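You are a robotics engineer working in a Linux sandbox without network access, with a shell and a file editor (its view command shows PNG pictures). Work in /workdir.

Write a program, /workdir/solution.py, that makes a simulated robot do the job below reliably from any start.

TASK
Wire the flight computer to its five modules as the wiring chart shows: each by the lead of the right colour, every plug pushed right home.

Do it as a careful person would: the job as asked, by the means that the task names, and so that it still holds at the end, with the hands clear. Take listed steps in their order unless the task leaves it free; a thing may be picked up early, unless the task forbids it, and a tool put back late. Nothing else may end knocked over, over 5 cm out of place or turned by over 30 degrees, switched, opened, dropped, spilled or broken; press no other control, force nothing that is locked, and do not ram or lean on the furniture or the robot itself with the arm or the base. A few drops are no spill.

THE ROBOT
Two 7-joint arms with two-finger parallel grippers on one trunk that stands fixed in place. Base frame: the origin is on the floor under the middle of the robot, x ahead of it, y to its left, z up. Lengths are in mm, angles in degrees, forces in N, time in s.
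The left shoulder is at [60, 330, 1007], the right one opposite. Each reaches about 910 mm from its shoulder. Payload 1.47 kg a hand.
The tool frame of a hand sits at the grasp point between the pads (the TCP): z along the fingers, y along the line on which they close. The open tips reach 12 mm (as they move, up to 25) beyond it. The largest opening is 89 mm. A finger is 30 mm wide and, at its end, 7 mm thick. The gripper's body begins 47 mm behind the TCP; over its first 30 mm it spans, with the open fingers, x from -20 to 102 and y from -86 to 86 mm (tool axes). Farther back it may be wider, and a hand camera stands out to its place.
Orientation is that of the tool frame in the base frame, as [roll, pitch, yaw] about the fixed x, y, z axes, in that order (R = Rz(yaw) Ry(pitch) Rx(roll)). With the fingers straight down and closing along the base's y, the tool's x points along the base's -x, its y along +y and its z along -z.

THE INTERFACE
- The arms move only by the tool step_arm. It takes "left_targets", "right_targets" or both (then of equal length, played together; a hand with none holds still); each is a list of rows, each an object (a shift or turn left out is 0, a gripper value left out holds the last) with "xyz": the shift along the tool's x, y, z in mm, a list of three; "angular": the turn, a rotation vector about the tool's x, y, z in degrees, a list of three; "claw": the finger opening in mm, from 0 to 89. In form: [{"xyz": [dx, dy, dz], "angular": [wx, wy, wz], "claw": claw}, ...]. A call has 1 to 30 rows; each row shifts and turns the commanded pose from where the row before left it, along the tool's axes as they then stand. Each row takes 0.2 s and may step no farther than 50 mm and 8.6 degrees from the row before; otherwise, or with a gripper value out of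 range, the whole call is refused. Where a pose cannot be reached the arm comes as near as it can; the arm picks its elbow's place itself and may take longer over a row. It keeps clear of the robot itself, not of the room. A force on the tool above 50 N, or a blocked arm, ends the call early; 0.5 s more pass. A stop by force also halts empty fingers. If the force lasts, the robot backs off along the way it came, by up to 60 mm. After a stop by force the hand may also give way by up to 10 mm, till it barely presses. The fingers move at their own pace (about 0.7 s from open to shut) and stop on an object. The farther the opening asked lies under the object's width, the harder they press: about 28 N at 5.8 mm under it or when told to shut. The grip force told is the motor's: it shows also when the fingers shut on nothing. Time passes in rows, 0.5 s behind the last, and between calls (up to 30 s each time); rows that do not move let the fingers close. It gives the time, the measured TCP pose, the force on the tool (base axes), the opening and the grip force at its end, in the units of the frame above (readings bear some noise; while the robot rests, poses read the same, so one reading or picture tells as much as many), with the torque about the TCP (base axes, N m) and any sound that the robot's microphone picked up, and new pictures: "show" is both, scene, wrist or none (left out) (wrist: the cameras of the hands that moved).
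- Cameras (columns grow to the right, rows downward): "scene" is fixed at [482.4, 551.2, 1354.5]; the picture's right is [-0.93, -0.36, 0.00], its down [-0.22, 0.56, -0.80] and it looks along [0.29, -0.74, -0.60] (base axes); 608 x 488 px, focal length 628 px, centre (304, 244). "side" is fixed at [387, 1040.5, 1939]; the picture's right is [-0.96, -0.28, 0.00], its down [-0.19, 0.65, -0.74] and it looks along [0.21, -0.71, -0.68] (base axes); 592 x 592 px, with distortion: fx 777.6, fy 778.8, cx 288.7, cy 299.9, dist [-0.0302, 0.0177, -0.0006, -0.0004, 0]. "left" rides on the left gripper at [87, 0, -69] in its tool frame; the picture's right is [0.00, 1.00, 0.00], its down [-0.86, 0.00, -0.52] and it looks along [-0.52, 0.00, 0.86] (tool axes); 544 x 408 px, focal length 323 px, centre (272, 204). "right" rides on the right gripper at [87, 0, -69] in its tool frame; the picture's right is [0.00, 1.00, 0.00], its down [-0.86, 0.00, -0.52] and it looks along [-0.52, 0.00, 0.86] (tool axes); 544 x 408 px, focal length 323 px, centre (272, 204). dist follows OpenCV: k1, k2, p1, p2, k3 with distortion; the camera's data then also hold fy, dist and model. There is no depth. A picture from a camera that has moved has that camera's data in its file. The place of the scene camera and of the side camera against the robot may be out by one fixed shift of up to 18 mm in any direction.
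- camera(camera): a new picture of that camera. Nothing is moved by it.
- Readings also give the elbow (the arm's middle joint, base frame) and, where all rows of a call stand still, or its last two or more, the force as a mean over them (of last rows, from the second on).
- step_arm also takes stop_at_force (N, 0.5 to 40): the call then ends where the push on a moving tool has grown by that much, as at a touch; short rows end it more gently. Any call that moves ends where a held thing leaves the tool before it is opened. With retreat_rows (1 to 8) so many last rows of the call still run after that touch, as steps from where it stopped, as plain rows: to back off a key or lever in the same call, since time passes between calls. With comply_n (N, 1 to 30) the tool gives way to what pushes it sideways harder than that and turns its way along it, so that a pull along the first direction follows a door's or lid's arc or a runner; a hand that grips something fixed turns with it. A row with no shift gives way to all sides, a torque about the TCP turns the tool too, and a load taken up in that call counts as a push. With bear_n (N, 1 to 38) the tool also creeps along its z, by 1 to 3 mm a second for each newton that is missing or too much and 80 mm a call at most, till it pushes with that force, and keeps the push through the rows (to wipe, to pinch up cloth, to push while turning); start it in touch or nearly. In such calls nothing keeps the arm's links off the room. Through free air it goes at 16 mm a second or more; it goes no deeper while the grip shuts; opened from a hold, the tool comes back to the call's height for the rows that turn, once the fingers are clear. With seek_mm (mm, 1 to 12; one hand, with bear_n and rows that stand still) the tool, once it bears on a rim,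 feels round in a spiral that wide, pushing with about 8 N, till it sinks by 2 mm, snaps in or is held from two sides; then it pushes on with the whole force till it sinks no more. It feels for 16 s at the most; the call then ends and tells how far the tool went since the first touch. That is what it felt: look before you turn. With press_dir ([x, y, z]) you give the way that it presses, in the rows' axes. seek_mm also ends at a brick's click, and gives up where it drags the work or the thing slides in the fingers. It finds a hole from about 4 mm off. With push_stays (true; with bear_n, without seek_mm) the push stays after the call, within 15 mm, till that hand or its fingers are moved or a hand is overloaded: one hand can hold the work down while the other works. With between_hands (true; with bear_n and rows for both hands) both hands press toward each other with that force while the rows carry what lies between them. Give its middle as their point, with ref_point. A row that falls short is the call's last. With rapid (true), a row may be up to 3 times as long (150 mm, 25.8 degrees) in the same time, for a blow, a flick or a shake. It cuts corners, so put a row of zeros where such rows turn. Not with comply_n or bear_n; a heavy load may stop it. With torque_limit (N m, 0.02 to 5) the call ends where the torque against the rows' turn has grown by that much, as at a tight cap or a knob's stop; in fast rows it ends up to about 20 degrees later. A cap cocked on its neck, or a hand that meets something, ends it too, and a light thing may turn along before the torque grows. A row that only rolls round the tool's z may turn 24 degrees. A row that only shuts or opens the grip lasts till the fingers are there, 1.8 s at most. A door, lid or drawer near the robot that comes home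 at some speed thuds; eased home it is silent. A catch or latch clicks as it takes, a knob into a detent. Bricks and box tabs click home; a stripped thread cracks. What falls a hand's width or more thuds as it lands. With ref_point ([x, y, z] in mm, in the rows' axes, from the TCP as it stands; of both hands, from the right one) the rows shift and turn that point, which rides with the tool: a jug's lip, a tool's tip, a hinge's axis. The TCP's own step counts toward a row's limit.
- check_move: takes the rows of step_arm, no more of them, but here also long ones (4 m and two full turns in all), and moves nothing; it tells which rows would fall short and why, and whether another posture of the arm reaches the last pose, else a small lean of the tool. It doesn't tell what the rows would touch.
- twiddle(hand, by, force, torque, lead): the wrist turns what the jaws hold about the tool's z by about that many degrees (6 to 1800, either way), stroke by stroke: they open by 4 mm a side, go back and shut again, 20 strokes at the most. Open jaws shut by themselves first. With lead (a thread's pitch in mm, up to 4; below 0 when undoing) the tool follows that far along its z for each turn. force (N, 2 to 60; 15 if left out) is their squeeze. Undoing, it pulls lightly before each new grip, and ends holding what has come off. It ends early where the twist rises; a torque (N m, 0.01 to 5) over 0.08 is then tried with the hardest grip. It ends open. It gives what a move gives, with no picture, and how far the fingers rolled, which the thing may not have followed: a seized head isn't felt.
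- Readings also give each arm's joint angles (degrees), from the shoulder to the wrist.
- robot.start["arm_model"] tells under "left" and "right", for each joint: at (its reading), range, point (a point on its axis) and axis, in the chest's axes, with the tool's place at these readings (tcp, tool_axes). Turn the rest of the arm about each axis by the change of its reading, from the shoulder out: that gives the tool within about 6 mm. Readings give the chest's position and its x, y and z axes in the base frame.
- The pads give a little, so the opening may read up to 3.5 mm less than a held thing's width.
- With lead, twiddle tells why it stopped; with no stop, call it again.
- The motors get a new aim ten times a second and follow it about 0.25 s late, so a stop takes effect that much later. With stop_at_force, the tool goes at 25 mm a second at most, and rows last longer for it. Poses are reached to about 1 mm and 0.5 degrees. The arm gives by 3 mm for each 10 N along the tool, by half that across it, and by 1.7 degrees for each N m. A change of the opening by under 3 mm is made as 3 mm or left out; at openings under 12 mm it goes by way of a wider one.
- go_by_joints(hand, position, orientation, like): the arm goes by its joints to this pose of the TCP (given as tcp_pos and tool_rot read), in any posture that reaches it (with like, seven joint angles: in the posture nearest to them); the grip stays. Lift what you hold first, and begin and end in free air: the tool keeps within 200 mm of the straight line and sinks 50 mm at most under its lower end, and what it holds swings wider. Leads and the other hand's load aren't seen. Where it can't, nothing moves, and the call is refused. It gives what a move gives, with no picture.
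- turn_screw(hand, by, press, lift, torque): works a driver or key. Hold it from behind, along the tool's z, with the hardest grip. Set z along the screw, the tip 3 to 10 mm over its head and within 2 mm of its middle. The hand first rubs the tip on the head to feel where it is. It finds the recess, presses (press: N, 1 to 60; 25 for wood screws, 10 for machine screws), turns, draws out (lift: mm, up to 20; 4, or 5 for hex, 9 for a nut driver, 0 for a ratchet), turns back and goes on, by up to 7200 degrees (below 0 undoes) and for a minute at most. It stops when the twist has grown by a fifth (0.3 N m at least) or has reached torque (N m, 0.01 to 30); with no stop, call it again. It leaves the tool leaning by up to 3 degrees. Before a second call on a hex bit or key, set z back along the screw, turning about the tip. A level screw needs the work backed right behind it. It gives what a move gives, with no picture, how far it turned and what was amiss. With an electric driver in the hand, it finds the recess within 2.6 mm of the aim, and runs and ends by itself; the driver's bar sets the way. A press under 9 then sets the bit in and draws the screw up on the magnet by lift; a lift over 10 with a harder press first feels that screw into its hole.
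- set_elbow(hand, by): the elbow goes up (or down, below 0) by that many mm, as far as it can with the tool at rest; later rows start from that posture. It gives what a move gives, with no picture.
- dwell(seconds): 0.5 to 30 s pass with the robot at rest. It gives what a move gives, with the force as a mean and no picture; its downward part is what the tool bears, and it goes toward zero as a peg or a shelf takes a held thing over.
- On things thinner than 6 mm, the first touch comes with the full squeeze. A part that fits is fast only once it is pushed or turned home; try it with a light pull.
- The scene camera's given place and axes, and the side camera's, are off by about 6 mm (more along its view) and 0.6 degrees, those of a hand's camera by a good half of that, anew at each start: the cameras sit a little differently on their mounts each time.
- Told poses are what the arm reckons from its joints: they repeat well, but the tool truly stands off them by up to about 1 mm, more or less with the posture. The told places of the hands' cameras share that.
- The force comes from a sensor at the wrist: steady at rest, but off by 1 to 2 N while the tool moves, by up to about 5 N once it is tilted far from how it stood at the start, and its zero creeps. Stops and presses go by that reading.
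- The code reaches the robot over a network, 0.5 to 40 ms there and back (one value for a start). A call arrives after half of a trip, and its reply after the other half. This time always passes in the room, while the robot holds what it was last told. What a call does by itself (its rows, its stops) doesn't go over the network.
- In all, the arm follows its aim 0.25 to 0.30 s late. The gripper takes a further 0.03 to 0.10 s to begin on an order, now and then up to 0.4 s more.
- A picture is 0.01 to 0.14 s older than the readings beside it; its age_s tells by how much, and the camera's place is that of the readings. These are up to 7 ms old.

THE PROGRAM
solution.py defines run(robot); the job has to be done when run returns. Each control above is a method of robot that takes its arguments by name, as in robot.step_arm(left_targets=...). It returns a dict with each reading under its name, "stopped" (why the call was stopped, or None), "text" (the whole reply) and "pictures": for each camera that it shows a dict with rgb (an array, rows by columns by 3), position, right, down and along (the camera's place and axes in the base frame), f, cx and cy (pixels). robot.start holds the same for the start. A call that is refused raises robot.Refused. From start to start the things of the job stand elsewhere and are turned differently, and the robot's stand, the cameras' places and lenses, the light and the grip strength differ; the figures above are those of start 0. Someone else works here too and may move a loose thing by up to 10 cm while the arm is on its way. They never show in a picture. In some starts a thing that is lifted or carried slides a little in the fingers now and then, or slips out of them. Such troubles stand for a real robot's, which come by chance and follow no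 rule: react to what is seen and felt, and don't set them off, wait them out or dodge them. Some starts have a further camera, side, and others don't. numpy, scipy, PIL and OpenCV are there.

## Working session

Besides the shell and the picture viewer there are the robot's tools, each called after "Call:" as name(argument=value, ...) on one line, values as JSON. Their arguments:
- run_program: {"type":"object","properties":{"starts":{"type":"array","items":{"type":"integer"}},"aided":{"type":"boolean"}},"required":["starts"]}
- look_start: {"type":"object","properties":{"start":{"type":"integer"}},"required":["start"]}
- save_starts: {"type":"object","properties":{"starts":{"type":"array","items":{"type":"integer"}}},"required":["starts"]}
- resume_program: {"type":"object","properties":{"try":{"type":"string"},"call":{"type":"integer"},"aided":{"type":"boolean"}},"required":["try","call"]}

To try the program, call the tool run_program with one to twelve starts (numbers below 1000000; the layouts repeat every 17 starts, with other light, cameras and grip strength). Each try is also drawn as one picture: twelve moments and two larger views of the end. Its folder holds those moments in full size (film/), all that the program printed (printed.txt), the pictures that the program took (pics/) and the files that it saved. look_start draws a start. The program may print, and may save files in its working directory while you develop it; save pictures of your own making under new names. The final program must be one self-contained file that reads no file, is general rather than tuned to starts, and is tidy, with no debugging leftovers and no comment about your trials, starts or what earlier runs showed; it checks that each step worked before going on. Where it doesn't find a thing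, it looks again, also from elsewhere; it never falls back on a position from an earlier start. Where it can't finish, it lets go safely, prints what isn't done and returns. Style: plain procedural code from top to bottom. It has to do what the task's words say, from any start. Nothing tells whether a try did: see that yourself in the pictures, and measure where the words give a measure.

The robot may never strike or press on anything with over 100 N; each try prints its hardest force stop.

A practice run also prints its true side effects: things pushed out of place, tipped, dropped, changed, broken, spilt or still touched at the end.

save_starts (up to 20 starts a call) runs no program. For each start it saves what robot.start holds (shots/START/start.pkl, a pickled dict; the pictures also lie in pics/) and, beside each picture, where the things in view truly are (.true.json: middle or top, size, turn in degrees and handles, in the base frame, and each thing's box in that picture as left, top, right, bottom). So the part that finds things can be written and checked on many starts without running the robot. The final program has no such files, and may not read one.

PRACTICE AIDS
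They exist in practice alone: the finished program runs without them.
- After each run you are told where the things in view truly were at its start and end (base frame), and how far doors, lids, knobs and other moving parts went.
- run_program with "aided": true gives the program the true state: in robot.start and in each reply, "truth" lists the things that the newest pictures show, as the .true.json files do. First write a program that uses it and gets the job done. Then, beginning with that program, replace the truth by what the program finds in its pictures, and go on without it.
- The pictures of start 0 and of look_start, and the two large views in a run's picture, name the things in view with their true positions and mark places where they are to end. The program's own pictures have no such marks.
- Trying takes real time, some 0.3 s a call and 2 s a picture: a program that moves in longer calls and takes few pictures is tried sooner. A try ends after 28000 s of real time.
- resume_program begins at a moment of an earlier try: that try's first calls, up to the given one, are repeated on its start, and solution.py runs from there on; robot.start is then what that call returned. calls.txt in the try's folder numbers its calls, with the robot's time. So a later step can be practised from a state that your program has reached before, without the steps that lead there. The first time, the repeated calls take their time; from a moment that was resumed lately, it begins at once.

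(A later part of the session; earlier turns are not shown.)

```bash
cd /workdir && cat src/a_base.py src/b_arm.py
```

```text
"""Wire the flight computer to its five modules as the chart on the wall shows.

Lengths are in mm, angles in degrees. A pose is a point and a 3 x 3 matrix whose
columns are the axes. A plug's pose is the middle of its body, with z towards the cord.
"""
import itertools

import cv2
import numpy as np
from scipy import ndimage
from scipy.spatial.transform import Rotation

X, Y, Z = np.eye(3)
HANDS = ("left", "right")
OTHER = {"left": "right", "right": "left"}
SIDE = {"left": 1, "right": -1}
UPRIGHT = np.diag([1.0, -1.0, -1.0])    # fingers down, camera on the far side
CAMERA = np.array([86.8, 0.0, -69.2])   # the hand camera in the tool frame
CAMERA_TILT = 31.1
FINGER_END = 24.5                       # how far the shut fingers reach beyond the TCP
BENCH_HEIGHT = 740.0                    # where the search for the bench top begins
MODULE_HEIGHT = 29.0
BENCH_DEPTH = 335.0                     # from the row of sockets to the wall
HANG = np.array([63.0, 0.0, -315.0])    # where a lead's free plug hangs, roughly, from the one that is held
CORD = 3.4                              # the thickness of a cord
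SHIFTS = (0, 45, -45)                   # by how much the viewpoints are moved for a second and a third look
PARKED = np.array([0.0, 0, 0, 110, 0, 70, 0])       # an arm's joints, roughly, while it waits

# The kinds of plug: the body's measures (thin, wide, long) and the length of the metal tip.
KINDS = {"round": {"body": (12, 12, 27), "tip": 14}, "square": {"body": (13, 15.5, 27), "tip": 13},
         "flat": {"body": (10, 17, 27), "tip": 9}}
MOUTHS = {(4.4, 4.4): "round", (6.4, 6.4): "round", (13, 9): "square", (13, 5.6): "flat"}

NOW = {}        # the newest readings
ARMS = {}       # the arms' geometry
BENCH = {}      # what has been measured of the bench
HELD = {}       # for each hand that holds a lead: what its grip is good for, the grip, and how the lead hangs


# ---------------------------------------------------------------- geometry

def unit(v):
    v = np.asarray(v, float)
    return v / np.linalg.norm(v, axis=-1, keepdims=True)


def turn(axis, degrees):
    return Rotation.from_rotvec(unit(axis) * np.radians(degrees)).as_matrix()


def angle_between(R0, R1):
    return np.degrees(Rotation.from_matrix(R0.T @ R1).magnitude())


def frame(x, z):
    """Axes with this z, and with x as near to the given one as can be."""
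    z = unit(z)
    y = unit(np.cross(z, x))
    return np.column_stack([np.cross(y, z), y, z])


def search(score, start, spread, rounds, count):
    """The parameters with the best score, by drawing ever closer round the best draws."""
    random = np.random.default_rng(0)
    middle, mix = np.array(start, float), np.diag(np.asarray(spread, float))
    best, best_score = middle, -np.inf
    for _ in range(rounds):
        draws = middle + random.standard_normal((count, len(middle))) @ mix.T
        draws[0], draws[1] = middle, best
        scores = score(draws)
        order = np.argsort(-scores)[:max(count // 8, 12)]
        best, best_score, middle = draws[order[0]], scores[order[0]], draws[order].mean(0)
        mix = np.linalg.cholesky(0.8 * np.cov(draws[order].T) + 0.25 * mix @ mix.T)
    return best, best_score


# ---------------------------------------------------------------- the arms

# Balls that cover a hand from its knuckles to its flange: x, y, z in the tool frame, radius.
HAND_BALLS = np.array([
    [0, -30, -35, 18], [0, 30, -35, 18], [0, -45, -75, 28], [0, 45, -75, 28],
    [0, -35, -110, 32], [0, 35, -110, 32], [0, 0, -160, 42], [-42, -15, -108, 24],
    [-42, 15, -108, 24], [103, 0, -84, 24], [65, 0, -125, 14]], float)
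SEEDS = np.array([[0, 25, 0, 100, q5, q6, q7] for q5, q6 in ((0, 60), (0, -60), (-100, 70), (100, 70))
                  for q7 in (-120, 0, 120)], float)


def load_arms(start):
    chest = np.array(start["chest position"], float)
    for hand in HANDS:
        model = start["arm_model"][hand]
        u, _, vt = np.linalg.svd(np.array(model["tool_axes"], float).T)
        ARMS[hand] = {"at": np.array(model["at"], float), "range": np.array(model["range"], float),
                      "axis": unit(model["axis"]), "point": np.array(model["point"], float) + chest,
                      "tcp": np.array(model["tcp"], float) + chest, "axes": u @ vt}


def forward(hand, q):
    """Tool poses, joint points and joint axes for rows of joint angles."""
    arm, q = ARMS[hand], np.atleast_2d(q)
    R, shift = np.tile(np.eye(3), (len(q), 1, 1)), np.zeros((len(q), 3))
    points, axes = np.empty((2, len(q), 7, 3))
    for j, (point, axis) in enumerate(zip(arm["point"], arm["axis"])):
        points[:, j], axes[:, j] = R @ point + shift, R @ axis
        K, a = np.cross(np.eye(3), axis), np.radians(q[:, j] - arm["at"][j])[:, None, None]
        R = R @ (np.eye(3) + np.sin(a) * K + (1 - np.cos(a)) * (K @ K))
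        shift = points[:, j] - R @ point
    return R @ arm["tcp"] + shift, R @ arm["axes"], points, axes


def inverse(hand, p, R, q, steps=36, stiffness=1.0):
    """Joint angles near the rows of q that reach the pose, and which of them do."""
    low, high = ARMS[hand]["range"].T
    q = rest = np.array(np.atleast_2d(q), float)
    for step in range(steps):
        tcp, axes, points, joint_axes = forward(hand, q)
        twist = Rotation.from_matrix(R @ axes.transpose(0, 2, 1)).as_rotvec()
        error = np.hstack([(p - tcp) / 250, twist * stiffness])
        Jt = np.concatenate([np.cross(joint_axes, tcp[:, None] - points) / 250, joint_axes * stiffness], 2)
        J, settling = Jt.transpose(0, 2, 1), step >= steps - 8
        Ji = Jt @ np.linalg.inv(J @ Jt + (1e-4 if settling else 1e-2) * np.eye(6))
        change = (Ji @ error[..., None])[..., 0]
        if not settling:
            pull = np.radians(0.2 * (rest - q) + np.maximum(low + 35 - q, 0) - np.maximum(q - high + 35, 0))
            change += pull - (Ji @ J @ pull[..., None])[..., 0]
        change /= np.maximum(1, 2 * np.abs(change).max(1))[:, None]
        q = np.clip(q + np.degrees(change), low + 2, high - 2)
    return q, np.linalg.norm(error, axis=1) < 0.004


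def balls(hand, q):
    """Middles and radii of balls that cover the hand, the wrist and the forearm."""
    tcp, R, points, _ = forward(hand, q)
    on_hand = tcp[:, None] + HAND_BALLS[:, :3] @ R.transpose(0, 2, 1)
    elbow, wrist, flange = points[:, 3], points[:, 5], tcp - 225 * R[:, :, 2]
    on_arm = np.stack([flange, wrist, (elbow + 2 * wrist) / 3, (2 * elbow + wrist) / 3, elbow], 1)
    return np.concatenate([on_hand, on_arm], 1), np.r_[HAND_BALLS[:, 3], 50, 58, 55, 60, 65]


def room_gap(hand, q):
    """The least distance from the arm to the bench, the modules and the room round them."""
    middles, radii = balls(hand, q)
    if "top" not in BENCH:
        return np.full(len(middles), 100.0)
    x, y, z = middles.transpose(2, 0, 1)
    beside_row = np.maximum(np.abs(x - BENCH["row_x"] + 15) - 45, 0)
    beside_bench = np.maximum(BENCH["row_y"][1] + 70 - y, 0)
    gaps = [z - BENCH["table"], np.hypot(beside_row, np.maximum(z - BENCH["top"], 0)), BENCH["wall"] - x,
            y - BENCH["row_y"][0] + 250, np.hypot(beside_bench, np.maximum(z - BENCH["table"] - 70, 0))]
    return (np.min(gaps, 0) - radii).min(1)


def arm_gap(hand, q, other_q):
    """The least distance between this arm at each row of q and the other arm."""
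    (mine, radii), (others, _) = balls(hand, q), balls(OTHER[hand], other_q)
    return (np.linalg.norm(mine[:, :, None] - others[:, None], axis=3) - radii[:, None] - radii).min((1, 2))


def postures(hand, poses, since=None, bend=42):
    """For each pose the easiest joint angles and what they cost; the cost is infinite out of reach."""
    since = joints(hand) if since is None else since
    seeds = np.vstack([SEEDS, since])
    p, R = (np.repeat(np.array(part, float), len(seeds), 0) for part in zip(*poses))
    q, reached = inverse(hand, p, R, np.tile(seeds, (len(poses), 1)))
    low, high = ARMS[hand]["range"].T
    gap = room_gap(hand, q)
    cost = (np.maximum(35 - np.minimum(q - low, high - q), 0).sum(1) + 0.15 * np.abs(q[:, 2])
            + np.maximum(30 - np.abs(q[:, 5]), 0) + np.maximum(55 - q[:, 3], 0) + np.maximum(15 - gap, 0)
            + np.maximum(np.abs(q[:, [2, 4]]) - (45, 110), 0).sum(1) + 0.08 * np.abs(q - since).sum(1))
    cost = np.where(reached & (gap > 2) & (q[:, 3] > bend), cost, np.inf).reshape(len(poses), -1)
    best = np.arange(len(poses)), cost.argmin(1)
    return q.reshape(len(poses), -1, 7)[best], cost[best]


# ---------------------------------------------------------------- moving

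class Trouble(Exception):
    """A step did not work out."""


def call(robot, control, **arguments):
    reply = getattr(robot, control)(**arguments)
    NOW.update({key: value for key, value in reply.items() if key != "pictures"})
    return reply


def pose(hand):
    return (np.array(NOW[hand + "_tcp_pos"], float),
            Rotation.from_euler("xyz", NOW[hand + "_tool_rot"], degrees=True).as_matrix())


def joints(hand):
    return np.array(NOW[hand + "_joint angles"], float)


def opening(hand):
    return NOW[hand + "_opening"]


def force(hand):
    return np.array(NOW[hand + "_contact_force"], float)


def step(robot, hand, rows, **options):
    return call(robot, "step_arm", **{hand + "_targets": rows}, **options)


def set_claw(robot, hand, width):
    step(robot, hand, [{"claw": float(width)}])


def slide_hands(robot, goals, pace=25, **options):
    """Move one tool or both along straight lines to these poses, by at most pace mm a row."""
    moves = {hand: (pose(hand)[1], p - pose(hand)[0], Rotation.from_matrix(pose(hand)[1].T @ R).as_rotvec(True))
             for hand, (p, R) in goals.items()}
    count = max(max(np.linalg.norm(shift) / pace, np.linalg.norm(twist) / 6) for _, shift, twist in moves.values())
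    count = int(np.clip(np.ceil(count), 1, 30))
    for hand, (R, shift, twist) in moves.items():
        axes = R @ Rotation.from_rotvec(np.outer(np.arange(count) / count, twist), degrees=True).as_matrix()
        options[hand + "_targets"] = [{"xyz": row.tolist(), "angular": (twist / count).tolist()}
                                      for row in shift / count @ axes]
    if call(robot, "step_arm", **options)["stopped"]:
        raise Trouble(f"a move was stopped: {NOW['stopped']}")


def slide(robot, hand, p, R=None, pace=25, **options):
    slide_hands(robot, {hand: (p, pose(hand)[1] if R is None else R)}, pace, **options)


def is_at(hand, tool, distance, angle):
    return np.linalg.norm(pose(hand)[0] - tool[0]) < distance and angle_between(pose(hand)[1], tool[1]) < angle


def advance(robot, hand, tool):
    """Move the last stretch to a pose and meet it closely; False where something is in the way."""
    free = force(hand)
    try:
        for _ in range(3):
            slide(robot, hand, *tool, stop_at_force=8)
            if is_at(hand, tool, 0.7, 0.6) or np.linalg.norm(force(hand) - free) > 4:
                break
    except Trouble:
        return False
    return is_at(hand, tool, 2.5, 2.5)


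def outwards(hand, tool, lean):
    """The pose with its fingers pointing so many degrees further away from the shoulder."""
    return tool[0], turn(np.cross(tool[0] - ARMS[hand]["point"][0], Z), lean) @ tool[1]


def leaning(hand, p, R, like):
    """The pose at p with the fingers pointing as much further outwards as it takes to reach it, and its posture."""
    for lean in range(0, 50, 7):
        q, reached = inverse(hand, *outwards(hand, (p, R), lean), like, 20)
        if reached[0] and q[0, 3] > 48:
            return *outwards(hand, (p, R), lean), q[0]
    raise Trouble(f"the {hand} hand cannot reach {np.round(p)}")


def route(hand, goal, stray):
    """Joint angles to pass through so that the TCP keeps near a straight line or an arch over it."""
    start = joints(hand)
    p0, p1 = forward(hand, [start, goal])[0]
    floor = min(10, *room_gap(hand, [start, goal])) - 1
    best, best_cost = None, np.inf
    for rise, legs in itertools.product((0, 50, 110), (1, 2, 3, 5)):
        share = np.linspace(0, 1, legs + 1)[:, None]
        line = p0 + share * (p1 - p0) + np.sin(np.pi * share) * rise * Z
        way = start + share * (goal - start)
        if legs > 1:
            way[1:-1] = inverse(hand, line[1:-1], forward(hand, way[1:-1])[1], way[1:-1], 8, 0.3)[0]
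        path, wanted = (np.concatenate(np.linspace(v[:-1], v[1:], 8, axis=1)) for v in (way, line))
        strayed = np.linalg.norm(forward(hand, path)[0] - wanted, axis=1).max()
        cost = (legs + rise / 40 + max(strayed - stray, 0) / 4 + max(floor - room_gap(hand, path).min(), 0) * 5
                + max(10 - arm_gap(hand, path, joints(OTHER[hand])).min(), 0) / 10
                + max(np.abs(np.diff(way, axis=0)).max() - 140, 0) / 10)
        if cost < best_cost:
            best, best_cost = way[1:], cost
        if best_cost < 2:
            break
    return best


def travel(robot, hand, p, R, like=None, stray=40):
    """Go by the joints to a pose in free air, in the posture nearest to like or else the easiest."""
    q, reached = (None, [False]) if like is None else inverse(hand, p, R, like, 14)
    if not reached[0] and hand not in HELD:
        q, cost = postures(hand, [(p, R)], bend=15)
        reached = np.isfinite(cost)
    if not reached[0]:
        raise Trouble(f"the {hand} hand cannot reach {np.round(p)}")
    way = route(hand, q[0], stray)
    points, axes = forward(hand, way)[:2]
    points[-1], axes[-1] = p, R
    for point, tool, angles in zip(points, axes, way):
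        try:
            call(robot, "go_by_joints", hand=hand, position=point.tolist(), like=angles.tolist(),
                 orientation=Rotation.from_matrix(tool).as_euler("xyz", degrees=True).tolist())
        except robot.Refused as refusal:
            print(f'   !! refused {hand} {pose(hand)[0]} {joints(hand).round()} -> {point} {angles.round()} other {pose(OTHER[hand])[0]} gap {arm_gap(hand, np.linspace(joints(hand), angles, 8), joints(OTHER[hand])).round()} {refusal}')  #DBG
            slide(robot, hand, point, tool)
        if NOW["stopped"]:
            raise Trouble(f"a move was stopped: {NOW['stopped']}")
    if not is_at(hand, (p, R), 10, 10):
        raise Trouble(f"the {hand} hand did not get to {np.round(p)}")


def viewpoint(eye, pitch, yaw=0.0):
    """The tool pose that puts the camera at eye, looking pitch degrees ahead of straight down."""
    R = turn(Z, yaw) @ turn(Y, -pitch - CAMERA_TILT) @ UPRIGHT
    return np.asarray(eye, float) - R @ CAMERA, R
```

```bash
cd /workdir && cat src/c_see.py src/d_row.py
```

```text
# ---------------------------------------------------------------- the hand cameras

# The outline of one open finger in the tool frame, as seen from the camera.
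FINGER_EDGES = np.array([
    [[15, 53.3, -22], [15, 53.3, -9]], [[15, 52.3, -3], [15, 52.3, 10]], [[15, 51, 11.5], [15, 47.5, 11.5]],
    [[10, 44.4, 11], [-10, 44.4, 11]], [[-14, 44.4, 7], [-14, 44.4, -22]]])
MOUNTS = {hand: np.zeros(4) for hand in HANDS}      # each camera's shift on its mount, and its roll


def snapshot(robot, hand):
    call(robot, "dwell", seconds=0.5)       # a picture is older than the readings beside it
    picture = call(robot, "camera", camera=hand)["pictures"][hand]
    return dict(picture, hand=hand, tool=pose(hand), opening=opening(hand))


def project(view, points):
    """Picture positions of points, as column + 1j * row."""
    (tcp, R), mount = view["tool"], MOUNTS[view["hand"]]
    d = np.asarray(points, float) - tcp - R @ (CAMERA + mount[:3])
    spot = (d @ view["right"] + 1j * (d @ view["down"])) / np.maximum(d @ view["along"], 1)
    return spot * view["f"] * np.exp(-1j * np.radians(mount[3])) + view["cx"] + 1j * view["cy"]


def sight_line(view, spot):
    """The camera's place, and the direction in which it sees a picture position."""
    (tcp, R), mount = view["tool"], MOUNTS[view["hand"]]
    w = (spot - view["cx"] - 1j * view["cy"]) * np.exp(1j * np.radians(mount[3])) / view["f"]
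    way = view["along"] + np.multiply.outer(w.real, view["right"]) + np.multiply.outer(w.imag, view["down"])
    return tcp + R @ (CAMERA + mount[:3]), unit(way)


def at_height(view, spot, z):
    eye, way = sight_line(view, spot)
    return eye + way * (z - eye[2]) / np.minimum(way[..., 2:], -1e-3)


def crossing(lines):
    """The point nearest to all sight lines, and how far it lies off the farthest of them."""
    across = [np.eye(3) - np.outer(way, way) for _, way in lines]
    point = np.linalg.lstsq(sum(across), sum(M @ eye for M, (eye, _) in zip(across, lines)), rcond=None)[0]
    return point, max(np.linalg.norm(M @ (point - eye)) for M, (eye, _) in zip(across, lines))


def sample(image, spots):
    return ndimage.map_coordinates(image, [spots.imag, spots.real], order=1, mode="nearest")


def calibrate(views):
    """Find how a camera sits on its mount from the outline of its own open fingers."""
    grey = np.mean([np.sqrt(np.minimum(view["rgb"].max(2), 130).astype(np.float32)) for view in views], 0)
    edges = np.concatenate([FINGER_EDGES, FINGER_EDGES[:, ::-1] * (1, -1, 1)])
    points = np.linspace(edges[:, 0], edges[:, 1], 10, axis=1) - CAMERA
    axes, view = turn(Y, -CAMERA_TILT) @ np.column_stack([Y, -X, Z]), views[0]

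    def contrast(mounts, image, gap):
        d = (points - mounts[:, None, None, :3]) @ axes
        spots = (d[..., 0] + 1j * d[..., 1]) / d[..., 2] * np.exp(-1j * np.radians(mounts[:, 3, None, None]))
        spots = spots * view["f"] + view["cx"] + 1j * view["cy"]
        out = 1j * gap * np.exp(1j * np.angle(spots[..., -1:] - spots[..., :1]))
        return (sample(image, spots + out) - sample(image, spots - out)).mean((1, 2))

    rough, fine = (cv2.GaussianBlur(grey, (0, 0), blur) for blur in (2.2, 0.8))
    mount, _ = search(lambda m: contrast(m, rough, 3), np.zeros(4), (3.5, 3.5, 3.5, 0.3), 6, 600)
    MOUNTS[view["hand"]], _ = search(lambda m: contrast(m, fine, 1), mount, (0.5, 0.5, 0.5, 0.2), 10, 100)


def box_corners(middle, size, axes=np.eye(3)):
    return middle + (np.array(list(itertools.product((-0.5, 0.5), repeat=3))) * size) @ axes.T


def paint(image, view, corners, value):
    """Fill the outline that a convex thing has in the picture."""
    if ((corners - sight_line(view, 0j)[0]) @ view["along"]).min() > 10:
        spots = project(view, corners)
        cv2.fillConvexPoly(image, cv2.convexHull(np.int32(np.column_stack([spots.real, spots.imag]).round())), value)


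def finger_boxes(tool, gap, side):
    """The corners of two boxes that cover one finger of a hand that is opened to this gap."""
    inner, end = gap / 2 - 1, 13 + (FINGER_END - 11) * (1 - (gap / 89) ** 2)
    return [box_corners(tool[0] + tool[1] @ (0.5, side * (inner + thick / 2), end - back), (33, thick, 30), tool[1])
            for thick, back in ((13, 15), (45, 45))]


def unhidden(view):
    """The pixels that the hand's own fingers do not cover."""
    mask = np.ones(view["rgb"].shape[:2], np.uint8)
    for side in (-1, 1):
        for corners in finger_boxes(view["tool"], view["opening"], side):
            paint(mask, view, corners, 0)
    return mask


def flatten(view, image, points):
    """The image as it shows on a grid of points."""
    spots = project(view, points).astype(np.complex64)
    return cv2.remap(image, spots.real.copy(), spots.imag.copy(), cv2.INTER_LINEAR)


def plan_grid(xs, ys, z):
    return np.stack(np.broadcast_arrays(xs[:, None], ys, z), -1)


# ---------------------------------------------------------------- colours

# log(red / green) and log(blue / green) of each colour, over those of the bench top.
TINTS = {"white": (-0.10, 0.18), "yellow": (0.07, -0.80), "green": (-0.83, -0.28),
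         "blue": (-0.51, 0.78), "red": (1.00, 0.20)}
BENCH_TONE = {}     # the bench top's colour in each camera


def tones(view):
    """Per pixel: the two tints and the lightness, all against the bench top."""
    logs = np.log(cv2.GaussianBlur(view["rgb"].astype(np.float32), (0, 0), 0.5) + 6)
    mix = np.float32([[1, 0, 1 / 3], [-1, -1, 1 / 3], [0, 1, 1 / 3]])
    return logs @ mix - BENCH_TONE.get(view["hand"], 0)


def learn_bench_tone(view):
    grid = plan_grid(np.arange(640.0, 860, 4), np.arange(-400.0, 100, 4), BENCH_HEIGHT)
    seen = flatten(view, unhidden(view), grid) > 0
    BENCH_TONE[view["hand"]] = np.median(flatten(view, tones(view), grid)[seen], 0)


def colour_index(tone):
    """Which of the tints each tone is nearest to."""
    return np.linalg.norm(tone[..., None, :2] - np.float32(list(TINTS.values())), axis=-1).argmin(-1)


# ---------------------------------------------------------------- the sockets

def socket_marks(view, xs, ys):
    """How much each place on the plane of the modules' tops looks like a mark on a plain surface."""
    grid = plan_grid(xs, ys, BENCH_HEIGHT + MODULE_HEIGHT)
    grey = cv2.GaussianBlur(flatten(view, np.log(view["rgb"].max(2) + np.float32(15)), grid), (0, 0), 0.8)
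    edge = np.hypot(*np.gradient(grey))
    inner, gap, outer = (cv2.boxFilter(edge, -1, size, normalize=False) for size in ((11, 15), (17, 19), (35, 23)))
    marks = cv2.GaussianBlur((inner / 165) / ((outer - gap) / 482 + 0.004), (0, 0), 1.5)
    return marks * cv2.erode(flatten(view, unhidden(view), grid), np.ones((25, 37), np.uint8))


def rough_sockets(views):
    """The ten strongest marks that lie on one line across the bench, from left to right."""
    xs, ys = np.arange(480.0, 700), np.arange(-620.0, 400)
    marks = np.max([socket_marks(view, xs, ys) for view in views], 0)
    rows, columns = np.nonzero((marks == ndimage.maximum_filter(marks, (21, 61))) & (marks > 4))
    found = np.column_stack([xs[rows], ys[columns], np.full(len(rows), BENCH_HEIGHT + MODULE_HEIGHT)])
    strength, best = marks[rows, columns], []
    for a, b in itertools.combinations(found, 2):
        if abs(a[1] - b[1]) > 150:
            near = np.nonzero(np.abs((found - a) @ unit(np.cross(b - a, Z))) < 6)[0]
            best = max(best, near[np.argsort(-strength[near])[:10]], key=lambda picks: strength[picks].sum())
    if len(best) < 10:
        raise Trouble("the ten sockets are not in sight")
    return sorted(found[best], key=lambda point: -point[1])


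def socket_outline(mouth):
    """A filter that answers to the edge of a socket with this mouth, at 5 px a mm."""
    x, y = np.abs(np.mgrid[-45:46, -45:46] / 5)
    long, short = np.array(mouth) / 2
    outside = np.hypot(x, y) - long if long == short else np.maximum(x - long, y - short)
    edge = outside * np.exp(-(outside / 0.7) ** 2)
    return np.float32(np.where(edge > 0, edge / edge[edge > 0].sum(), -edge / edge[edge < 0].sum()))


def sight_socket(view, near, mouth):
    """The sight line to a socket with this mouth near a point, and how clearly it shows."""
    offsets = np.arange(-17, 17.1, 0.2)
    grid = plan_grid(near[0] + offsets, near[1] + offsets, near[2])
    if not flatten(view, unhidden(view), grid).all():
        return None, 0
    grey = flatten(view, view["rgb"].max(2) + np.float32(15), grid)
    answer = np.abs(cv2.matchTemplate(grey / grey.mean(), socket_outline(mouth), cv2.TM_CCORR))
    row, column = np.unravel_index(answer.argmax(), answer.shape)
    return sight_line(view, project(view, grid[row + 45, column + 45])), answer.max()


def measure_sockets(rough, wide_views, close_views):
    """Each socket's kind, its place as either hand finds it, and the tone of the box that it is in."""
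    sockets, heights = [], {hand: [] for hand in HANDS}
    for near in rough:
        views = [view for view in close_views if abs(view["tool"][0][1] - near[1]) < 115]
        sights = {mouth: [sight_socket(view, near, mouth) for view in views] for mouth in MOUTHS}
        mouth = max(MOUTHS, key=lambda mouth: sum(clear for _, clear in sights[mouth]))
        lines = {hand: [line for view, (line, clear) in zip(views, sights[mouth])
                        if clear > 0.07 and view["hand"] == hand] for hand in HANDS}
        if not any(lines.values()):
            raise Trouble(f"no socket shows near {np.round(near)}")
        for hand in HANDS:
            if len(lines[hand]) > 1 and crossing(lines[hand])[1] < 1.5:
                heights[hand].append(crossing(lines[hand])[0][2])
        view = min(wide_views, key=lambda view: abs(view["tool"][0][1] - near[1]))
        beside = plan_grid(near[0] + np.arange(-8.0, 9, 2), near[1] + np.array([-14.0, -11, 11, 14]), near[2])
        tone = np.median(flatten(view, tones(view), beside), (0, 1))
        sockets.append({"kind": MOUTHS[mouth], "lines": lines, "tone": tone})
    if min(map(len, heights.values())) < 2:
        raise Trouble("the sockets' height is unclear")
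    for socket in sockets:
        for hand, lines in socket.pop("lines").items():
            if lines:
                socket[hand] = np.median([eye + way * (np.median(heights[hand]) - eye[2]) / way[2]
                                          for eye, way in lines], 0)
        socket["at"] = np.mean([socket[hand] for hand in HANDS if hand in socket], 0)
    return sockets


def looks_empty(socket, before, after):
    """Whether two pictures from the same place show a socket just as it was before anything was plugged in."""
    offsets = np.arange(-10, 10.1, 0.5)
    grid = plan_grid(socket["at"][0] + offsets, socket["at"][1] + offsets, socket["at"][2])
    old, new = (flatten(view, np.log(view["rgb"] + np.float32(15)), grid) for view in (before, after))
    match = cv2.matchTemplate(new, old[4:-4, 4:-4], cv2.TM_CCOEFF_NORMED).max()
    print(f"   socket {socket['at']} seen {flatten(before, unhidden(before), grid).all()} match {match:.2f}")  #DBG
    return flatten(before, unhidden(before), grid).all() and match > 0.82


def sort_sockets(sockets):
    """The computer's five sockets from left to right, and the modules' sockets by the module's colour."""
    first = min(range(6), key=lambda i: sockets[i]["at"][1] - sockets[i + 4]["at"][1])
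    computer, modules = sockets[first:first + 5], {}
    grey = np.median([socket["tone"][2] for socket in computer])
    for socket in sockets[:first] + sockets[first + 5:]:
        colour = list(TINTS)[colour_index(socket["tone"])]
        modules["black" if colour == "white" and socket["tone"][2] < grey - 0.3 else colour] = socket
    if len(modules) < 5:
        raise Trouble("the five modules cannot be told apart")
    return computer, modules


# ---------------------------------------------------------------- the chart

def read_chart(view, module_colours):
    """The chart's rows from the top down: the colour of the lead, and that of the module it runs to."""
    ys, zs = np.mean(BENCH["row_y"]) + np.arange(300.0, -400, -1), BENCH["table"] + np.arange(400.0, 35, -1)
    grid = np.stack(np.broadcast_arrays(BENCH["wall"], ys, zs[:, None]), -1)
    tone, seen = flatten(view, tones(view), grid), flatten(view, unhidden(view), grid) > 0
    coloured = seen & (np.linalg.norm(tone[..., :2] - TINTS["white"], axis=2) > 0.4)
    masks = {name: coloured & (colour_index(tone) == i) for i, name in enumerate(TINTS) if name != "white"}
    masks["black"] = seen & ~coloured & (tone[..., 2] < np.percentile(tone[seen][:, 2], 70) - 0.75)
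    depth = ndimage.median_filter(coloured.sum(0), 25) / max(np.percentile(coloured.sum(0), 95), 1)
    columns = (np.abs(depth - 0.3) < 0.2, 5, TINTS), (depth > 0.6, 27, module_colours)
    found = [{}, {}]
    for heights, (column, thickness, names) in zip(found, columns):
        for name in set(names) - {"white"}:
            cover = ndimage.uniform_filter1d(masks[name][:, column].sum(1) / max(column.sum(), 1), thickness)
            if cover.max() < 0.4:
                raise Trouble(f"nothing {name} shows on the chart")
            heights[name] = cover.argmax()
    marks = sorted([*found[0].values(), *found[1].values()])
    rows = np.array([mark for mark, before in zip(marks, [-99] + marks) if mark - before > 16])
    leads, modules = ({np.abs(rows - mark).argmin(): name for name, mark in heights.items()} for heights in found)
    if len(rows) != 5 or len(leads) != 4 or len(modules) != 4:
        raise Trouble("the chart's five rows are unclear")
    return [(leads.get(row, "white"), modules.get(row, "white")) for row in range(5)]


def note_bench(computer, modules):
    """Keep the measures of the bench, and the boxes that stand on it with their colours."""
    places = np.array(sorted((socket["at"] for socket in [*computer, *modules.values()]), key=lambda at: at[1]))
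    ahead, (row_x, _, top) = unit(np.cross((places[-1] - places[0]) * (1, 1, 0), Z)), places.mean(0)
    BENCH.update(row_x=row_x, row_y=(places[0, 1], places[-1, 1]), top=top, table=top - MODULE_HEIGHT,
                 wall=row_x + BENCH_DEPTH, axes=frame(ahead, Z), boxes=[], spans=[],
                 x=(row_x - 85, row_x + 295), y=(places[0, 1] - 250, places[-1, 1] + 55))
    for shade, socket in [("grey", computer[2]), *modules.items()]:
        width = computer[0]["at"][1] - computer[4]["at"][1] + 44 if shade == "grey" else 54
        for length, height, inset in ((66, MODULE_HEIGHT + 1, 0), (96, 4, 16)):
            middle = socket["at"] - 6 * ahead + (height / 2 - MODULE_HEIGHT) * Z
            BENCH["boxes"].append((shade, middle, np.array([length, width - inset, height])))


def ground(points):
    """The height of the bench, or of what stands fixed on it, under each point."""
    heights = np.full(points.shape[:-1], BENCH["table"])
    for _, middle, size in BENCH["boxes"]:
        inside = (np.abs((points - middle) @ BENCH["axes"]) < size / 2 + 2)[..., :2].all(-1)
        heights[inside] = np.maximum(heights[inside], middle[2] + size[2] / 2)
    return heights
```

```bash
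cd /workdir && cat src/e_plug.py src/g_job.py
```

```text
# ---------------------------------------------------------------- the plugs

# How far towards its full tint a pixel is that lies on the very edge of a plug.
EDGE_SHARE = {"white": 0.42, "yellow": 0.5, "green": 0.38, "blue": 0.45, "red": 0.38}
ROUNDING = np.array([0.8, 0.8, 2.2])        # by how much its rounded edges make a plug's body look smaller
TAIL_WIDTHS = [7, 6.5, 6, 5, 3.4, 3.4, 3.4, 3, 3, 3, 3, 2, 2]       # of sleeve and cord, every 3 mm behind the body


def on_bench_plane(view):
    """Per pixel: the x and y at which its sight line meets the plane of the bench top."""
    if "plane" not in view:
        rows, columns = np.indices(view["rgb"].shape[:2])
        view["plane"] = np.moveaxis(at_height(view, columns + 1j * rows, BENCH["table"]), -1, 0)[:2]
    return view["plane"]


def colour_score(view, colour):
    """Per pixel: 1 where it shows this colour of lead, -1 where it does not, 0 where that cannot be told."""
    tone, tint = tones(view), np.float32(TINTS[colour])
    along, across = (tone[..., :2] @ axis / (tint @ tint) for axis in (tint, tint[::-1] * np.float32([1, -1])))
    score = np.clip((along - EDGE_SHARE[colour]) * 4, -1, 1)
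    if colour == "white":
        foreign = (np.linalg.norm(tone[..., :2] - tint, axis=2) > 0.22) | (tone[..., 2] < -0.7)
    else:
        foreign = np.abs(across) > 0.15 + 0.3 * np.abs(along)
    score = np.where(foreign, np.minimum(score, -0.4), score)
    x, y = on_bench_plane(view)
    blind = np.uint8(np.where(x > BENCH["x"][1], colour == "white", (x < BENCH["x"][0]) | (y != np.clip(y, *BENCH["y"]))))
    for shade, middle, size in BENCH["boxes"]:
        if shade == colour or (colour == "white" and shade != "yellow"):
            paint(blind, view, box_corners(middle, size, BENCH["axes"]), 1)
    score[(blind > 0) & (score > -0.5) | (unhidden(view) == 0)] = 0
    return np.float32(score)


def blurred(view, score, near, blur):
    """The score smoothed by that many mm at the distance of a point."""
    depth = max((near - sight_line(view, 0j)[0]) @ view["along"], 40)
    return cv2.GaussianBlur(score, (0, 0), blur * view["f"] / depth)


def outline_score(views, scores, lead, middles, axes, spacing):
    """The area in mm2 of the lead's colour, less that of others, that plugs in these poses cover in a picture."""
    size, total = np.array(lead["body"]) - ROUNDING, 0
    lines = [((np.arange(n) + 0.5) / n - 0.5) * length for length in size for n in [int(np.ceil(length / spacing))]]
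    stubs = [((0, 0, 1.5 + 3 * i), 3 * width) for i, width in enumerate(TAIL_WIDTHS)]
    if lead["colour"] == "white":       # bare metal has the tint of white
        stubs += [((0, y, -z), 9) for y in (-4, 0, 4) for z in np.arange(1.5, lead["tip"], 3)]
    stub, stub_area = np.array([point for point, _ in stubs], float), np.array([area for _, area in stubs])
    for view, score in zip(views, scores):
        to_eye = np.einsum("nij,ni->nj", axes, unit(sight_line(view, 0j)[0] - middles))
        points, areas = [], []
        for k in range(3):
            face = np.array(list(itertools.product(*(lines[:k] + [[size[k] / 2]] + lines[k + 1:]))))
            points.append(face * np.where(to_eye < 0, -1, 1)[:, None])
            areas.append(np.repeat(np.abs(to_eye[:, k, None]) * size.prod() / size[k] / len(face), len(face), 1))
        slope = np.hypot(to_eye[:, 0], to_eye[:, 1])[:, None]
        in_sight = np.clip((np.abs(stub[:, 2]) * slope - size[0] / 2 * np.abs(to_eye[:, 2:])) / 3 + 0.5, 0, 1)
        points.append(np.broadcast_to(stub + np.sign(stub) * size / 2 * Z, (len(axes), *stub.shape)))
        areas.append(stub_area * np.where(stub[:, 2] > 0, slope, np.abs(to_eye[:, :1])) * in_sight)
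        spots = middles[:, None] + np.concatenate(points, 1) @ axes.transpose(0, 2, 1)
        total = total + (flatten(view, score, spots) * np.concatenate(areas, 1)).sum(1)
    return total / len(views)


def refine_plug(views, scores, lead, middle, axes, spread, blur, rounds=8, count=120):
    """Shift and turn a plug's body, by about spread (mm, tilt, roll), until it fits the pictures best."""
    smooth = [blurred(view, score, middle, blur) for view, score in zip(views, scores)]

    def moved(change):
        middles = middle + change[..., :3]
        turned = axes @ Rotation.from_rotvec(change[..., 3:], degrees=True).as_matrix()
        lowest = middles[..., 2:] - np.abs(turned[..., 2, :]) @ (np.array(lead["body"])[:, None] / 2)
        return middles + np.maximum(BENCH["table"] - 0.5 - lowest, 0) * Z, turned

    def score(change):
        middles, turned = moved(change)
        plumb = 8 * np.exp((turned[:, 2, 2] - 1) / 0.008)       # in doubt, a plug that hangs is upright
        return outline_score(views, smooth, lead, middles, turned, 2.2 * blur) + plumb

    change, fit = search(score, np.zeros(6), np.repeat(spread, (3, 2, 1)), rounds, count)
    return *moved(change), fit


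def likely_places(views, scores, xs, ys, zs):
    """Where something as thick as a plug shows in all the pictures, the clearest place first."""
    grid = np.array([plan_grid(xs, ys, z) for z in zs])
    seen = [flatten(view, blurred(view, score, grid[0].mean((0, 1)), 4), grid.reshape(-1, len(ys), 3))
            for view, score in zip(views, scores)]
    lift = grid[..., 2] - ground(grid[0])
    votes = np.sum(seen, 0).reshape(lift.shape) - np.where(lift < 3, 9, np.minimum(lift / 150, 0.5))
    peaks = np.nonzero((votes == ndimage.maximum_filter(votes, (15, 9, 9))) & (votes > 0.2))
    return grid[peaks][np.argsort(-votes[peaks])]


def shown_share(views, scores, lead, middle, axes):
    """From 1 where the pictures show a plug in this pose down to -1 where they show none."""
    shown, told, whole = (outline_score(views, [part(score) for score in scores], lead, middle[None], axes[None], 2)[0]
                          for part in (np.copy, np.abs, np.ones_like))
    return shown / max(told, 0.6 * whole)


def rough_fit(views, scores, lead, near, turns):
    """Of plugs near this place that are turned in these ways, the one that fits the pictures best."""
    tries = [(near + shift * axes[:, 2], axes) for axes in turns for shift in (-6, 0, 6)]
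    smooth = [blurred(view, score, near, 2) for view, score in zip(views, scores)]
    return tries[outline_score(views, smooth, lead, *map(np.array, zip(*tries)), 4).argmax()]


def fit_plug(views, scores, lead, near):
    """The pose of the plug that lies at this rough place."""
    tails = [turn(Z, yaw) @ turn(Y, -rise) @ X for rise in (-30, 0, 30, 60) for yaw in range(0, 360, 20)]
    middle, axes = rough_fit(views, scores, lead, near, [frame(Z, tail) for tail in tails])
    fits = [refine_plug(views, scores, lead, middle, axes @ flip, (3, 12, 25), 1.6, 6)
            for flip in (np.eye(3), turn(X, 180))]
    middle, axes, _ = max(fits, key=lambda fit: fit[2])
    fits = [refine_plug(views, scores, lead, middle, axes @ turn(Z, roll), (0.8, 4, 12), 0.9)
            for roll in range(0, 90 if lead["kind"] == "round" else 180, 45)]
    return max(fits, key=lambda fit: fit[2])[:2]


def loose_plugs(views, lead, xs, ys):
    """The poses of the lead's plugs that the pictures show in this part of the bench, the surest first."""
    scores, found = [colour_score(view, lead["colour"]) for view in views], []
    for near in likely_places(views, scores, xs, ys, BENCH["table"] + np.arange(6, 100, 4))[:6]:
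        plug = fit_plug(views, scores, lead, near)
        sureness = shown_share(views, scores, lead, *plug) - (plug[0][2] - BENCH["table"]) / 300
        if sureness > 0.42 and all(np.linalg.norm(plug[0] - middle) > 12 for _, (middle, _) in found):
            found.append((sureness, plug))
    return [plug for _, plug in sorted(found, key=lambda find: -find[0])[:2]]


def hanging_plug(views, lead, near, axes):
    """The pose of the plug that hangs near this point, and is likely to be turned like these axes."""
    scores, offsets = [colour_score(view, lead["colour"]) for view in views], np.arange(-90, 91, 3.0)
    heights = near[2] + np.arange(-90, 140, 3.0)
    tilts = [turn(turn(Z, yaw) @ X, tilt) @ axes for tilt in (0, 20, 40) for yaw in range(0, 360, 30)]
    for place in likely_places(views, scores, near[0] + offsets, near[1] + offsets, heights)[:3]:
        middle, upright, _ = refine_plug(views, scores, lead, *rough_fit(views, scores, lead, place, tilts), (3, 6, 5), 1.6)
        fits = {roll: refine_plug(views, scores, lead, middle, upright @ turn(Z, roll), (0.8, 3, 10), 0.9)
                for roll in ((0, 45) if lead["kind"] == "round" else (0, 45, 90, -45))}
        plug = fits[max(fits, key=lambda roll: fits[roll][2] * (1.03 if roll == 0 else 1))][:2]
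        if shown_share(views, scores, lead, *plug) > 0.55:
            return plug
    raise Trouble("no plug is seen hanging")


def plug_in_hand(views, lead, hand, middle, axes):
    """The pose of a plug that may have slid or swung from this pose between the pads of a hand."""
    scores, roll = [], turn(Z, 90 * (opening(hand) < np.mean(lead["body"][:2])))
    for view in views:
        score, hidden = colour_score(view, lead["colour"]), np.zeros(view["rgb"].shape[:2], np.uint8)
        near_side = np.sign((sight_line(view, 0j)[0] - middle) @ pose(hand)[1][:, 1])
        for corners in finger_boxes(pose(hand), opening(hand), near_side) if view["hand"] != hand else ():
            paint(hidden, view, corners, 1)
        scores.append(np.where((hidden > 0) & (score < 0.5), np.float32(0), score))

    def moved(change):
        swung = axes @ Rotation.from_rotvec(change[..., 1, None] * Y, degrees=True).as_matrix()
        return middle + change * (1, 0, 1) @ axes.T, swung @ roll

    def fit(change, blur=0.9):
        smooth = [blurred(view, score, middle, blur) for view, score in zip(views, scores)]
        return outline_score(views, smooth, lead, *moved(change), 2.2 * blur) - np.abs(change) @ (0.7, 0.5, 0.7)

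    tries = np.array(list(itertools.product(range(-16, 17, 4), range(-90, 91, 15), range(-28, 29, 4))), float)
    change, area = search(fit, tries[fit(tries, 1.6).argmax()], (2, 6, 2), 8, 100)
    print(f'   slid {change} area {area:.0f}', truth_error(lead, *moved(change)))  #DBG
    return moved(change)


def cord_pieces(views, lead, anchors):
    """Straight pieces of the lead's cord a little way from these plugs, each as a pose with z leading away."""
    scores = [blurred(view, colour_score(view, lead["colour"]), anchors[0], 0.6) for view in views]
    rays, bends, heights = (part.ravel() for part in np.meshgrid(np.radians(np.arange(0, 360, 1.5)),
                                                                 np.radians(np.arange(-48, 49, 8)), (1.7, 4, 7)))
    outward, along = (np.column_stack([np.cos(angle), np.sin(angle), 0 * angle]) for angle in (rays, rays + bends))
    pieces = []
    for anchor, distance in itertools.product(anchors, (45, 65, 85)):
        middles = (anchor + distance * outward) * (1, 1, 0) + np.outer(BENCH["table"] + heights, Z)
        line = middles[:, None] + np.arange(-15, 16, 3)[:, None] * along[:, None]
        on, left, right = (np.min([flatten(view, score, line + side * np.cross(Z, along)[:, None])
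                                   for view, score in zip(views, scores)], 0).mean(1) for side in (0, 4.5, -4.5))
        best = (on - np.maximum(left, right)).argmax()
        if on[best] > 0.2:
            pieces.append((middles[best], frame(-Z, along[best])))
    return pieces


def clutter(views, points, colours=tuple(TINTS)):
    """At which of the points some picture shows a lead with one of these colours, and none shows that it is free."""
    for view in views:
        if colours not in view:
            view[colours] = cv2.dilate(np.max([colour_score(view, colour) for colour in colours], 0), np.ones((3, 3)))
    shown = np.array([flatten(view, view[colours], points) for view in views])
    return (shown.min(0) > -0.2) & (shown.max(0) > 0.3)


# ---------------------------------------------------------------- the job

def look_from(robot, hand, eye, pitch, yaw=0.0):
    travel(robot, hand, *viewpoint(eye, pitch, yaw))
    return snapshot(robot, hand)


def look_at_row(robot, shift):
    """Two pictures that show the whole row of sockets."""
    for hand in sorted(HANDS, key=lambda hand: abs(pose(hand)[0][1])):
        park(robot, hand)
        set_claw(robot, hand, 89)
    views = []
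    for hand in HANDS:
        eye = 770 - abs(shift) / 2, SIDE[hand] * 160 - 100 + shift, BENCH_HEIGHT + 320
        views.append(look_from(robot, hand, eye, -CAMERA_TILT))
    park(robot, "right")
    return views


def survey_bench(robot, shift):
    """Find the sockets and read the chart; the leads, each with its colour, kind and two sockets."""
    wide = look_at_row(robot, shift)
    for view in wide:
        calibrate([view])
        learn_bench_tone(view)
    rough, close = rough_sockets(wide), []
    for hand, view, ends in zip(HANDS, wide, ((0, 5), (3, 9))):
        first, last = (SIDE[hand] * max(SIDE[hand] * y, -120) for y in (rough[ends[0]][1] - 20, rough[ends[1]][1] + 20))
        for y in np.linspace(first, last, 4) + shift / 3:
            close.append(look_from(robot, hand, (rough[4][0] + 87, y, rough[4][2] + 150), -CAMERA_TILT))
        calibrate([view, *close[-4:]])
        if hand == "left":
            park(robot, hand)
    computer, modules = sort_sockets(measure_sockets(rough, wide, close))
    note_bench(computer, modules)
    BENCH["empty"] = shift, wide
    eye = BENCH["row_x"] + 20, np.mean(BENCH["row_y"]) - 100 + shift, BENCH["table"] + 410
    chart = read_chart(look_from(robot, "right", eye, 42, 10), modules)
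    if any(socket["kind"] != modules[module]["kind"] for socket, (_, module) in zip(computer, chart)):
        raise Trouble("the chart joins sockets of different kinds")
    leads = [dict(KINDS[socket["kind"]], kind=socket["kind"], colour=colour, sockets=[modules[module], socket],
                  helper="left" if modules[module]["at"][1] < socket["at"][1] else "right",
                  done=[], tried=[], searches=0, snags=0)
             for socket, (colour, module) in zip(computer, chart)]
    return sorted(leads, key=lambda lead: abs(lead["sockets"][0]["at"][1] - lead["sockets"][1]["at"][1]))


def look_over_bench(robot, shift):
    """Pictures of the whole bench from above."""
    views = []
    for hand in HANDS:
        park(robot, OTHER[hand])
        set_claw(robot, hand, 89)
        eye = BENCH["row_x"] + 90 - abs(shift), np.mean(BENCH["row_y"]) + SIDE[hand] * 150 + shift, BENCH["table"] + 390
        views.append(look_from(robot, hand, eye, 0))
    return views


def find_lead(robot, lead):
    """The poses of the lead's loose plugs and of pieces of its cord, and the close pictures that show them."""
    count, lead["searches"] = lead["searches"], lead["searches"] + 1
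    xs, ys = np.arange(*BENCH["x"], 3), np.arange(*BENCH["y"], 3)
    lead["overview"] = look_over_bench(robot, SHIFTS[count % len(SHIFTS)])
    places = [middle for middle, _ in loose_plugs(lead["overview"], lead, xs, ys)]
    if not places or count % 4 == 3:        # go by the cord instead
        grid = plan_grid(xs, ys, BENCH["table"] + 2)
        cord = grid[clutter(lead["overview"], grid, (lead["colour"],)) & (ground(grid) < BENCH["table"] + 1)]
        places = sorted(cord, key=lambda place: abs(place[0] - BENCH["row_x"] - 130))[:1] or places
    if not places:
        raise Trouble("the lead is not in sight")
    first = min(places, key=lambda place: abs(place[0] - BENCH["row_x"] - 110)
                + 300 * any(np.linalg.norm(place - tried) < 45 for tried in lead["tried"]))
    near = np.mean([place for place in places if np.linalg.norm(place - first) < 80], 0)
    hand = "left" if near[1] > -60 else "right"
    park(robot, OTHER[hand])
    views = [look_from(robot, hand, (near[0] - 25, near[1] + offset, BENCH["table"] + 275), 0) for offset in (-90, 90)]
    plugs = loose_plugs(views, lead, near[0] + np.arange(-60, 61, 2.5), near[1] + np.arange(-70, 71, 2.5))
    for m, A in plugs: print(f'   seen {m} tail {A[:, 2].round(2).tolist()} thin {A[:, 0].round(2).tolist()}', truth_error(lead, m, A))  #DBG
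    return plugs, cord_pieces(views, lead, [middle for middle, _ in plugs] or [near]), views


def work_on(robot, lead):
    """Take the next step with this lead, going by what is plugged in and what the hands hold."""
    helper, plugger = lead["helper"], OTHER[lead["helper"]]
    state = holds(helper), holds(plugger)
    if "lost" in state:
        put_away(robot, plugger if plugger in HELD else helper)
    elif lead["done"]:
        if state[1] == "rear":
            plug_in(robot, lead, next(socket for socket in lead["sockets"] if socket is not lead["done"][0]))
        elif HELD:
            pass_plug(robot, plugger if state[1] else helper, lead)
        else:
            unplug(robot, lead)
    elif not HELD:
        pick_up(robot, lead, *find_lead(robot, lead))
    elif state == ("front", None):
        take_hanging(robot, lead)
    elif state == ("front", "rear"):
        plug_in(robot, lead, lead["sockets"][0])
    elif state == (None, "rear"):
        pass_plug(robot, plugger, lead)
    elif len(HELD) == 2:
        hang_again(robot, lead)
    else:
        lay_down(robot, helper if helper in HELD else plugger, lead)


def clear_idle_hands(robot):
    for hand in HANDS:
        if hand not in HELD and pose(hand)[0][0] > BENCH["row_x"] - 150:
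            let_go(robot, hand)
            rise(robot, hand)
            park(robot, hand)


def attempt(robot, work, *arguments):
    """What a step gives, or None where it did not work out."""
    try:
        return work(robot, *arguments) or True
    except (Trouble, robot.Refused) as trouble:
        print(f"Trouble: {trouble}")
        return None


def wire_lead(robot, lead):
    """Work on a lead until both its plugs are home; where steps keep failing, begin it afresh or leave it."""
    troubles = 0
    for _ in range(30):
        print(f"{NOW['time']:.0f}s call {CALLS[0]} pic {_N[0]} {lead['colour']} done {len(lead['done'])} L {holds('left')} R {holds('right')}")  #DBG
        stage = len(lead["done"]), bool(HELD)
        if not attempt(robot, work_on, lead):
            troubles += 1
            attempt(robot, clear_idle_hands)
        check_holds(lead)
        troubles *= stage == (len(lead["done"]), bool(HELD))
        if len(lead["done"]) == 2 or troubles > (8 if HELD else 4):
            break
        for hold in HELD.values() if troubles > 3 + len(lead["done"]) else ():
            hold["use"] = "lost" if troubles > 5 or lead["done"] else "failed"
    for hand in list(HELD):
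        if not attempt(robot, put_away, hand) and hand in HELD:
            attempt(robot, let_go, hand)
    if len(lead["done"]) == 2:
        BENCH["spans"].append([socket["at"][1] for socket in lead["done"]])


def check_sockets(robot, leads):
    """Look at the row again, and note which sockets still look as they did when they were empty."""
    shift, before = BENCH["empty"]
    pairs = list(zip(before, look_at_row(robot, shift)))
    for lead in leads:
        lead["done"] = [socket for socket in lead["done"] if not any(looks_empty(socket, *pair) for pair in pairs)]


def run(robot):
    NOW.update(robot.start)
    load_arms(robot.start)
    leads = next(filter(None, (attempt(robot, survey_bench, shift) for shift in SHIFTS)), [])
    for _ in range(4):
        unfinished = [lead for lead in leads if len(lead["done"]) < 2]
        for lead in unfinished:
            wire_lead(robot, lead)
        if unfinished:
            attempt(robot, check_sockets, leads)
    for hand in HANDS:
        attempt(robot, park, hand)
    if not leads:
        print("Not done: the sockets or the chart could not be made out, so nothing is wired.")
    for lead in leads:
        print(f"{'Done' if len(lead['done']) == 2 else 'Not done'}: the {lead['colour']} lead, "
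              f"with {len(lead['done'])} of its 2 plugs home.")
    report(robot)  #DBG
```

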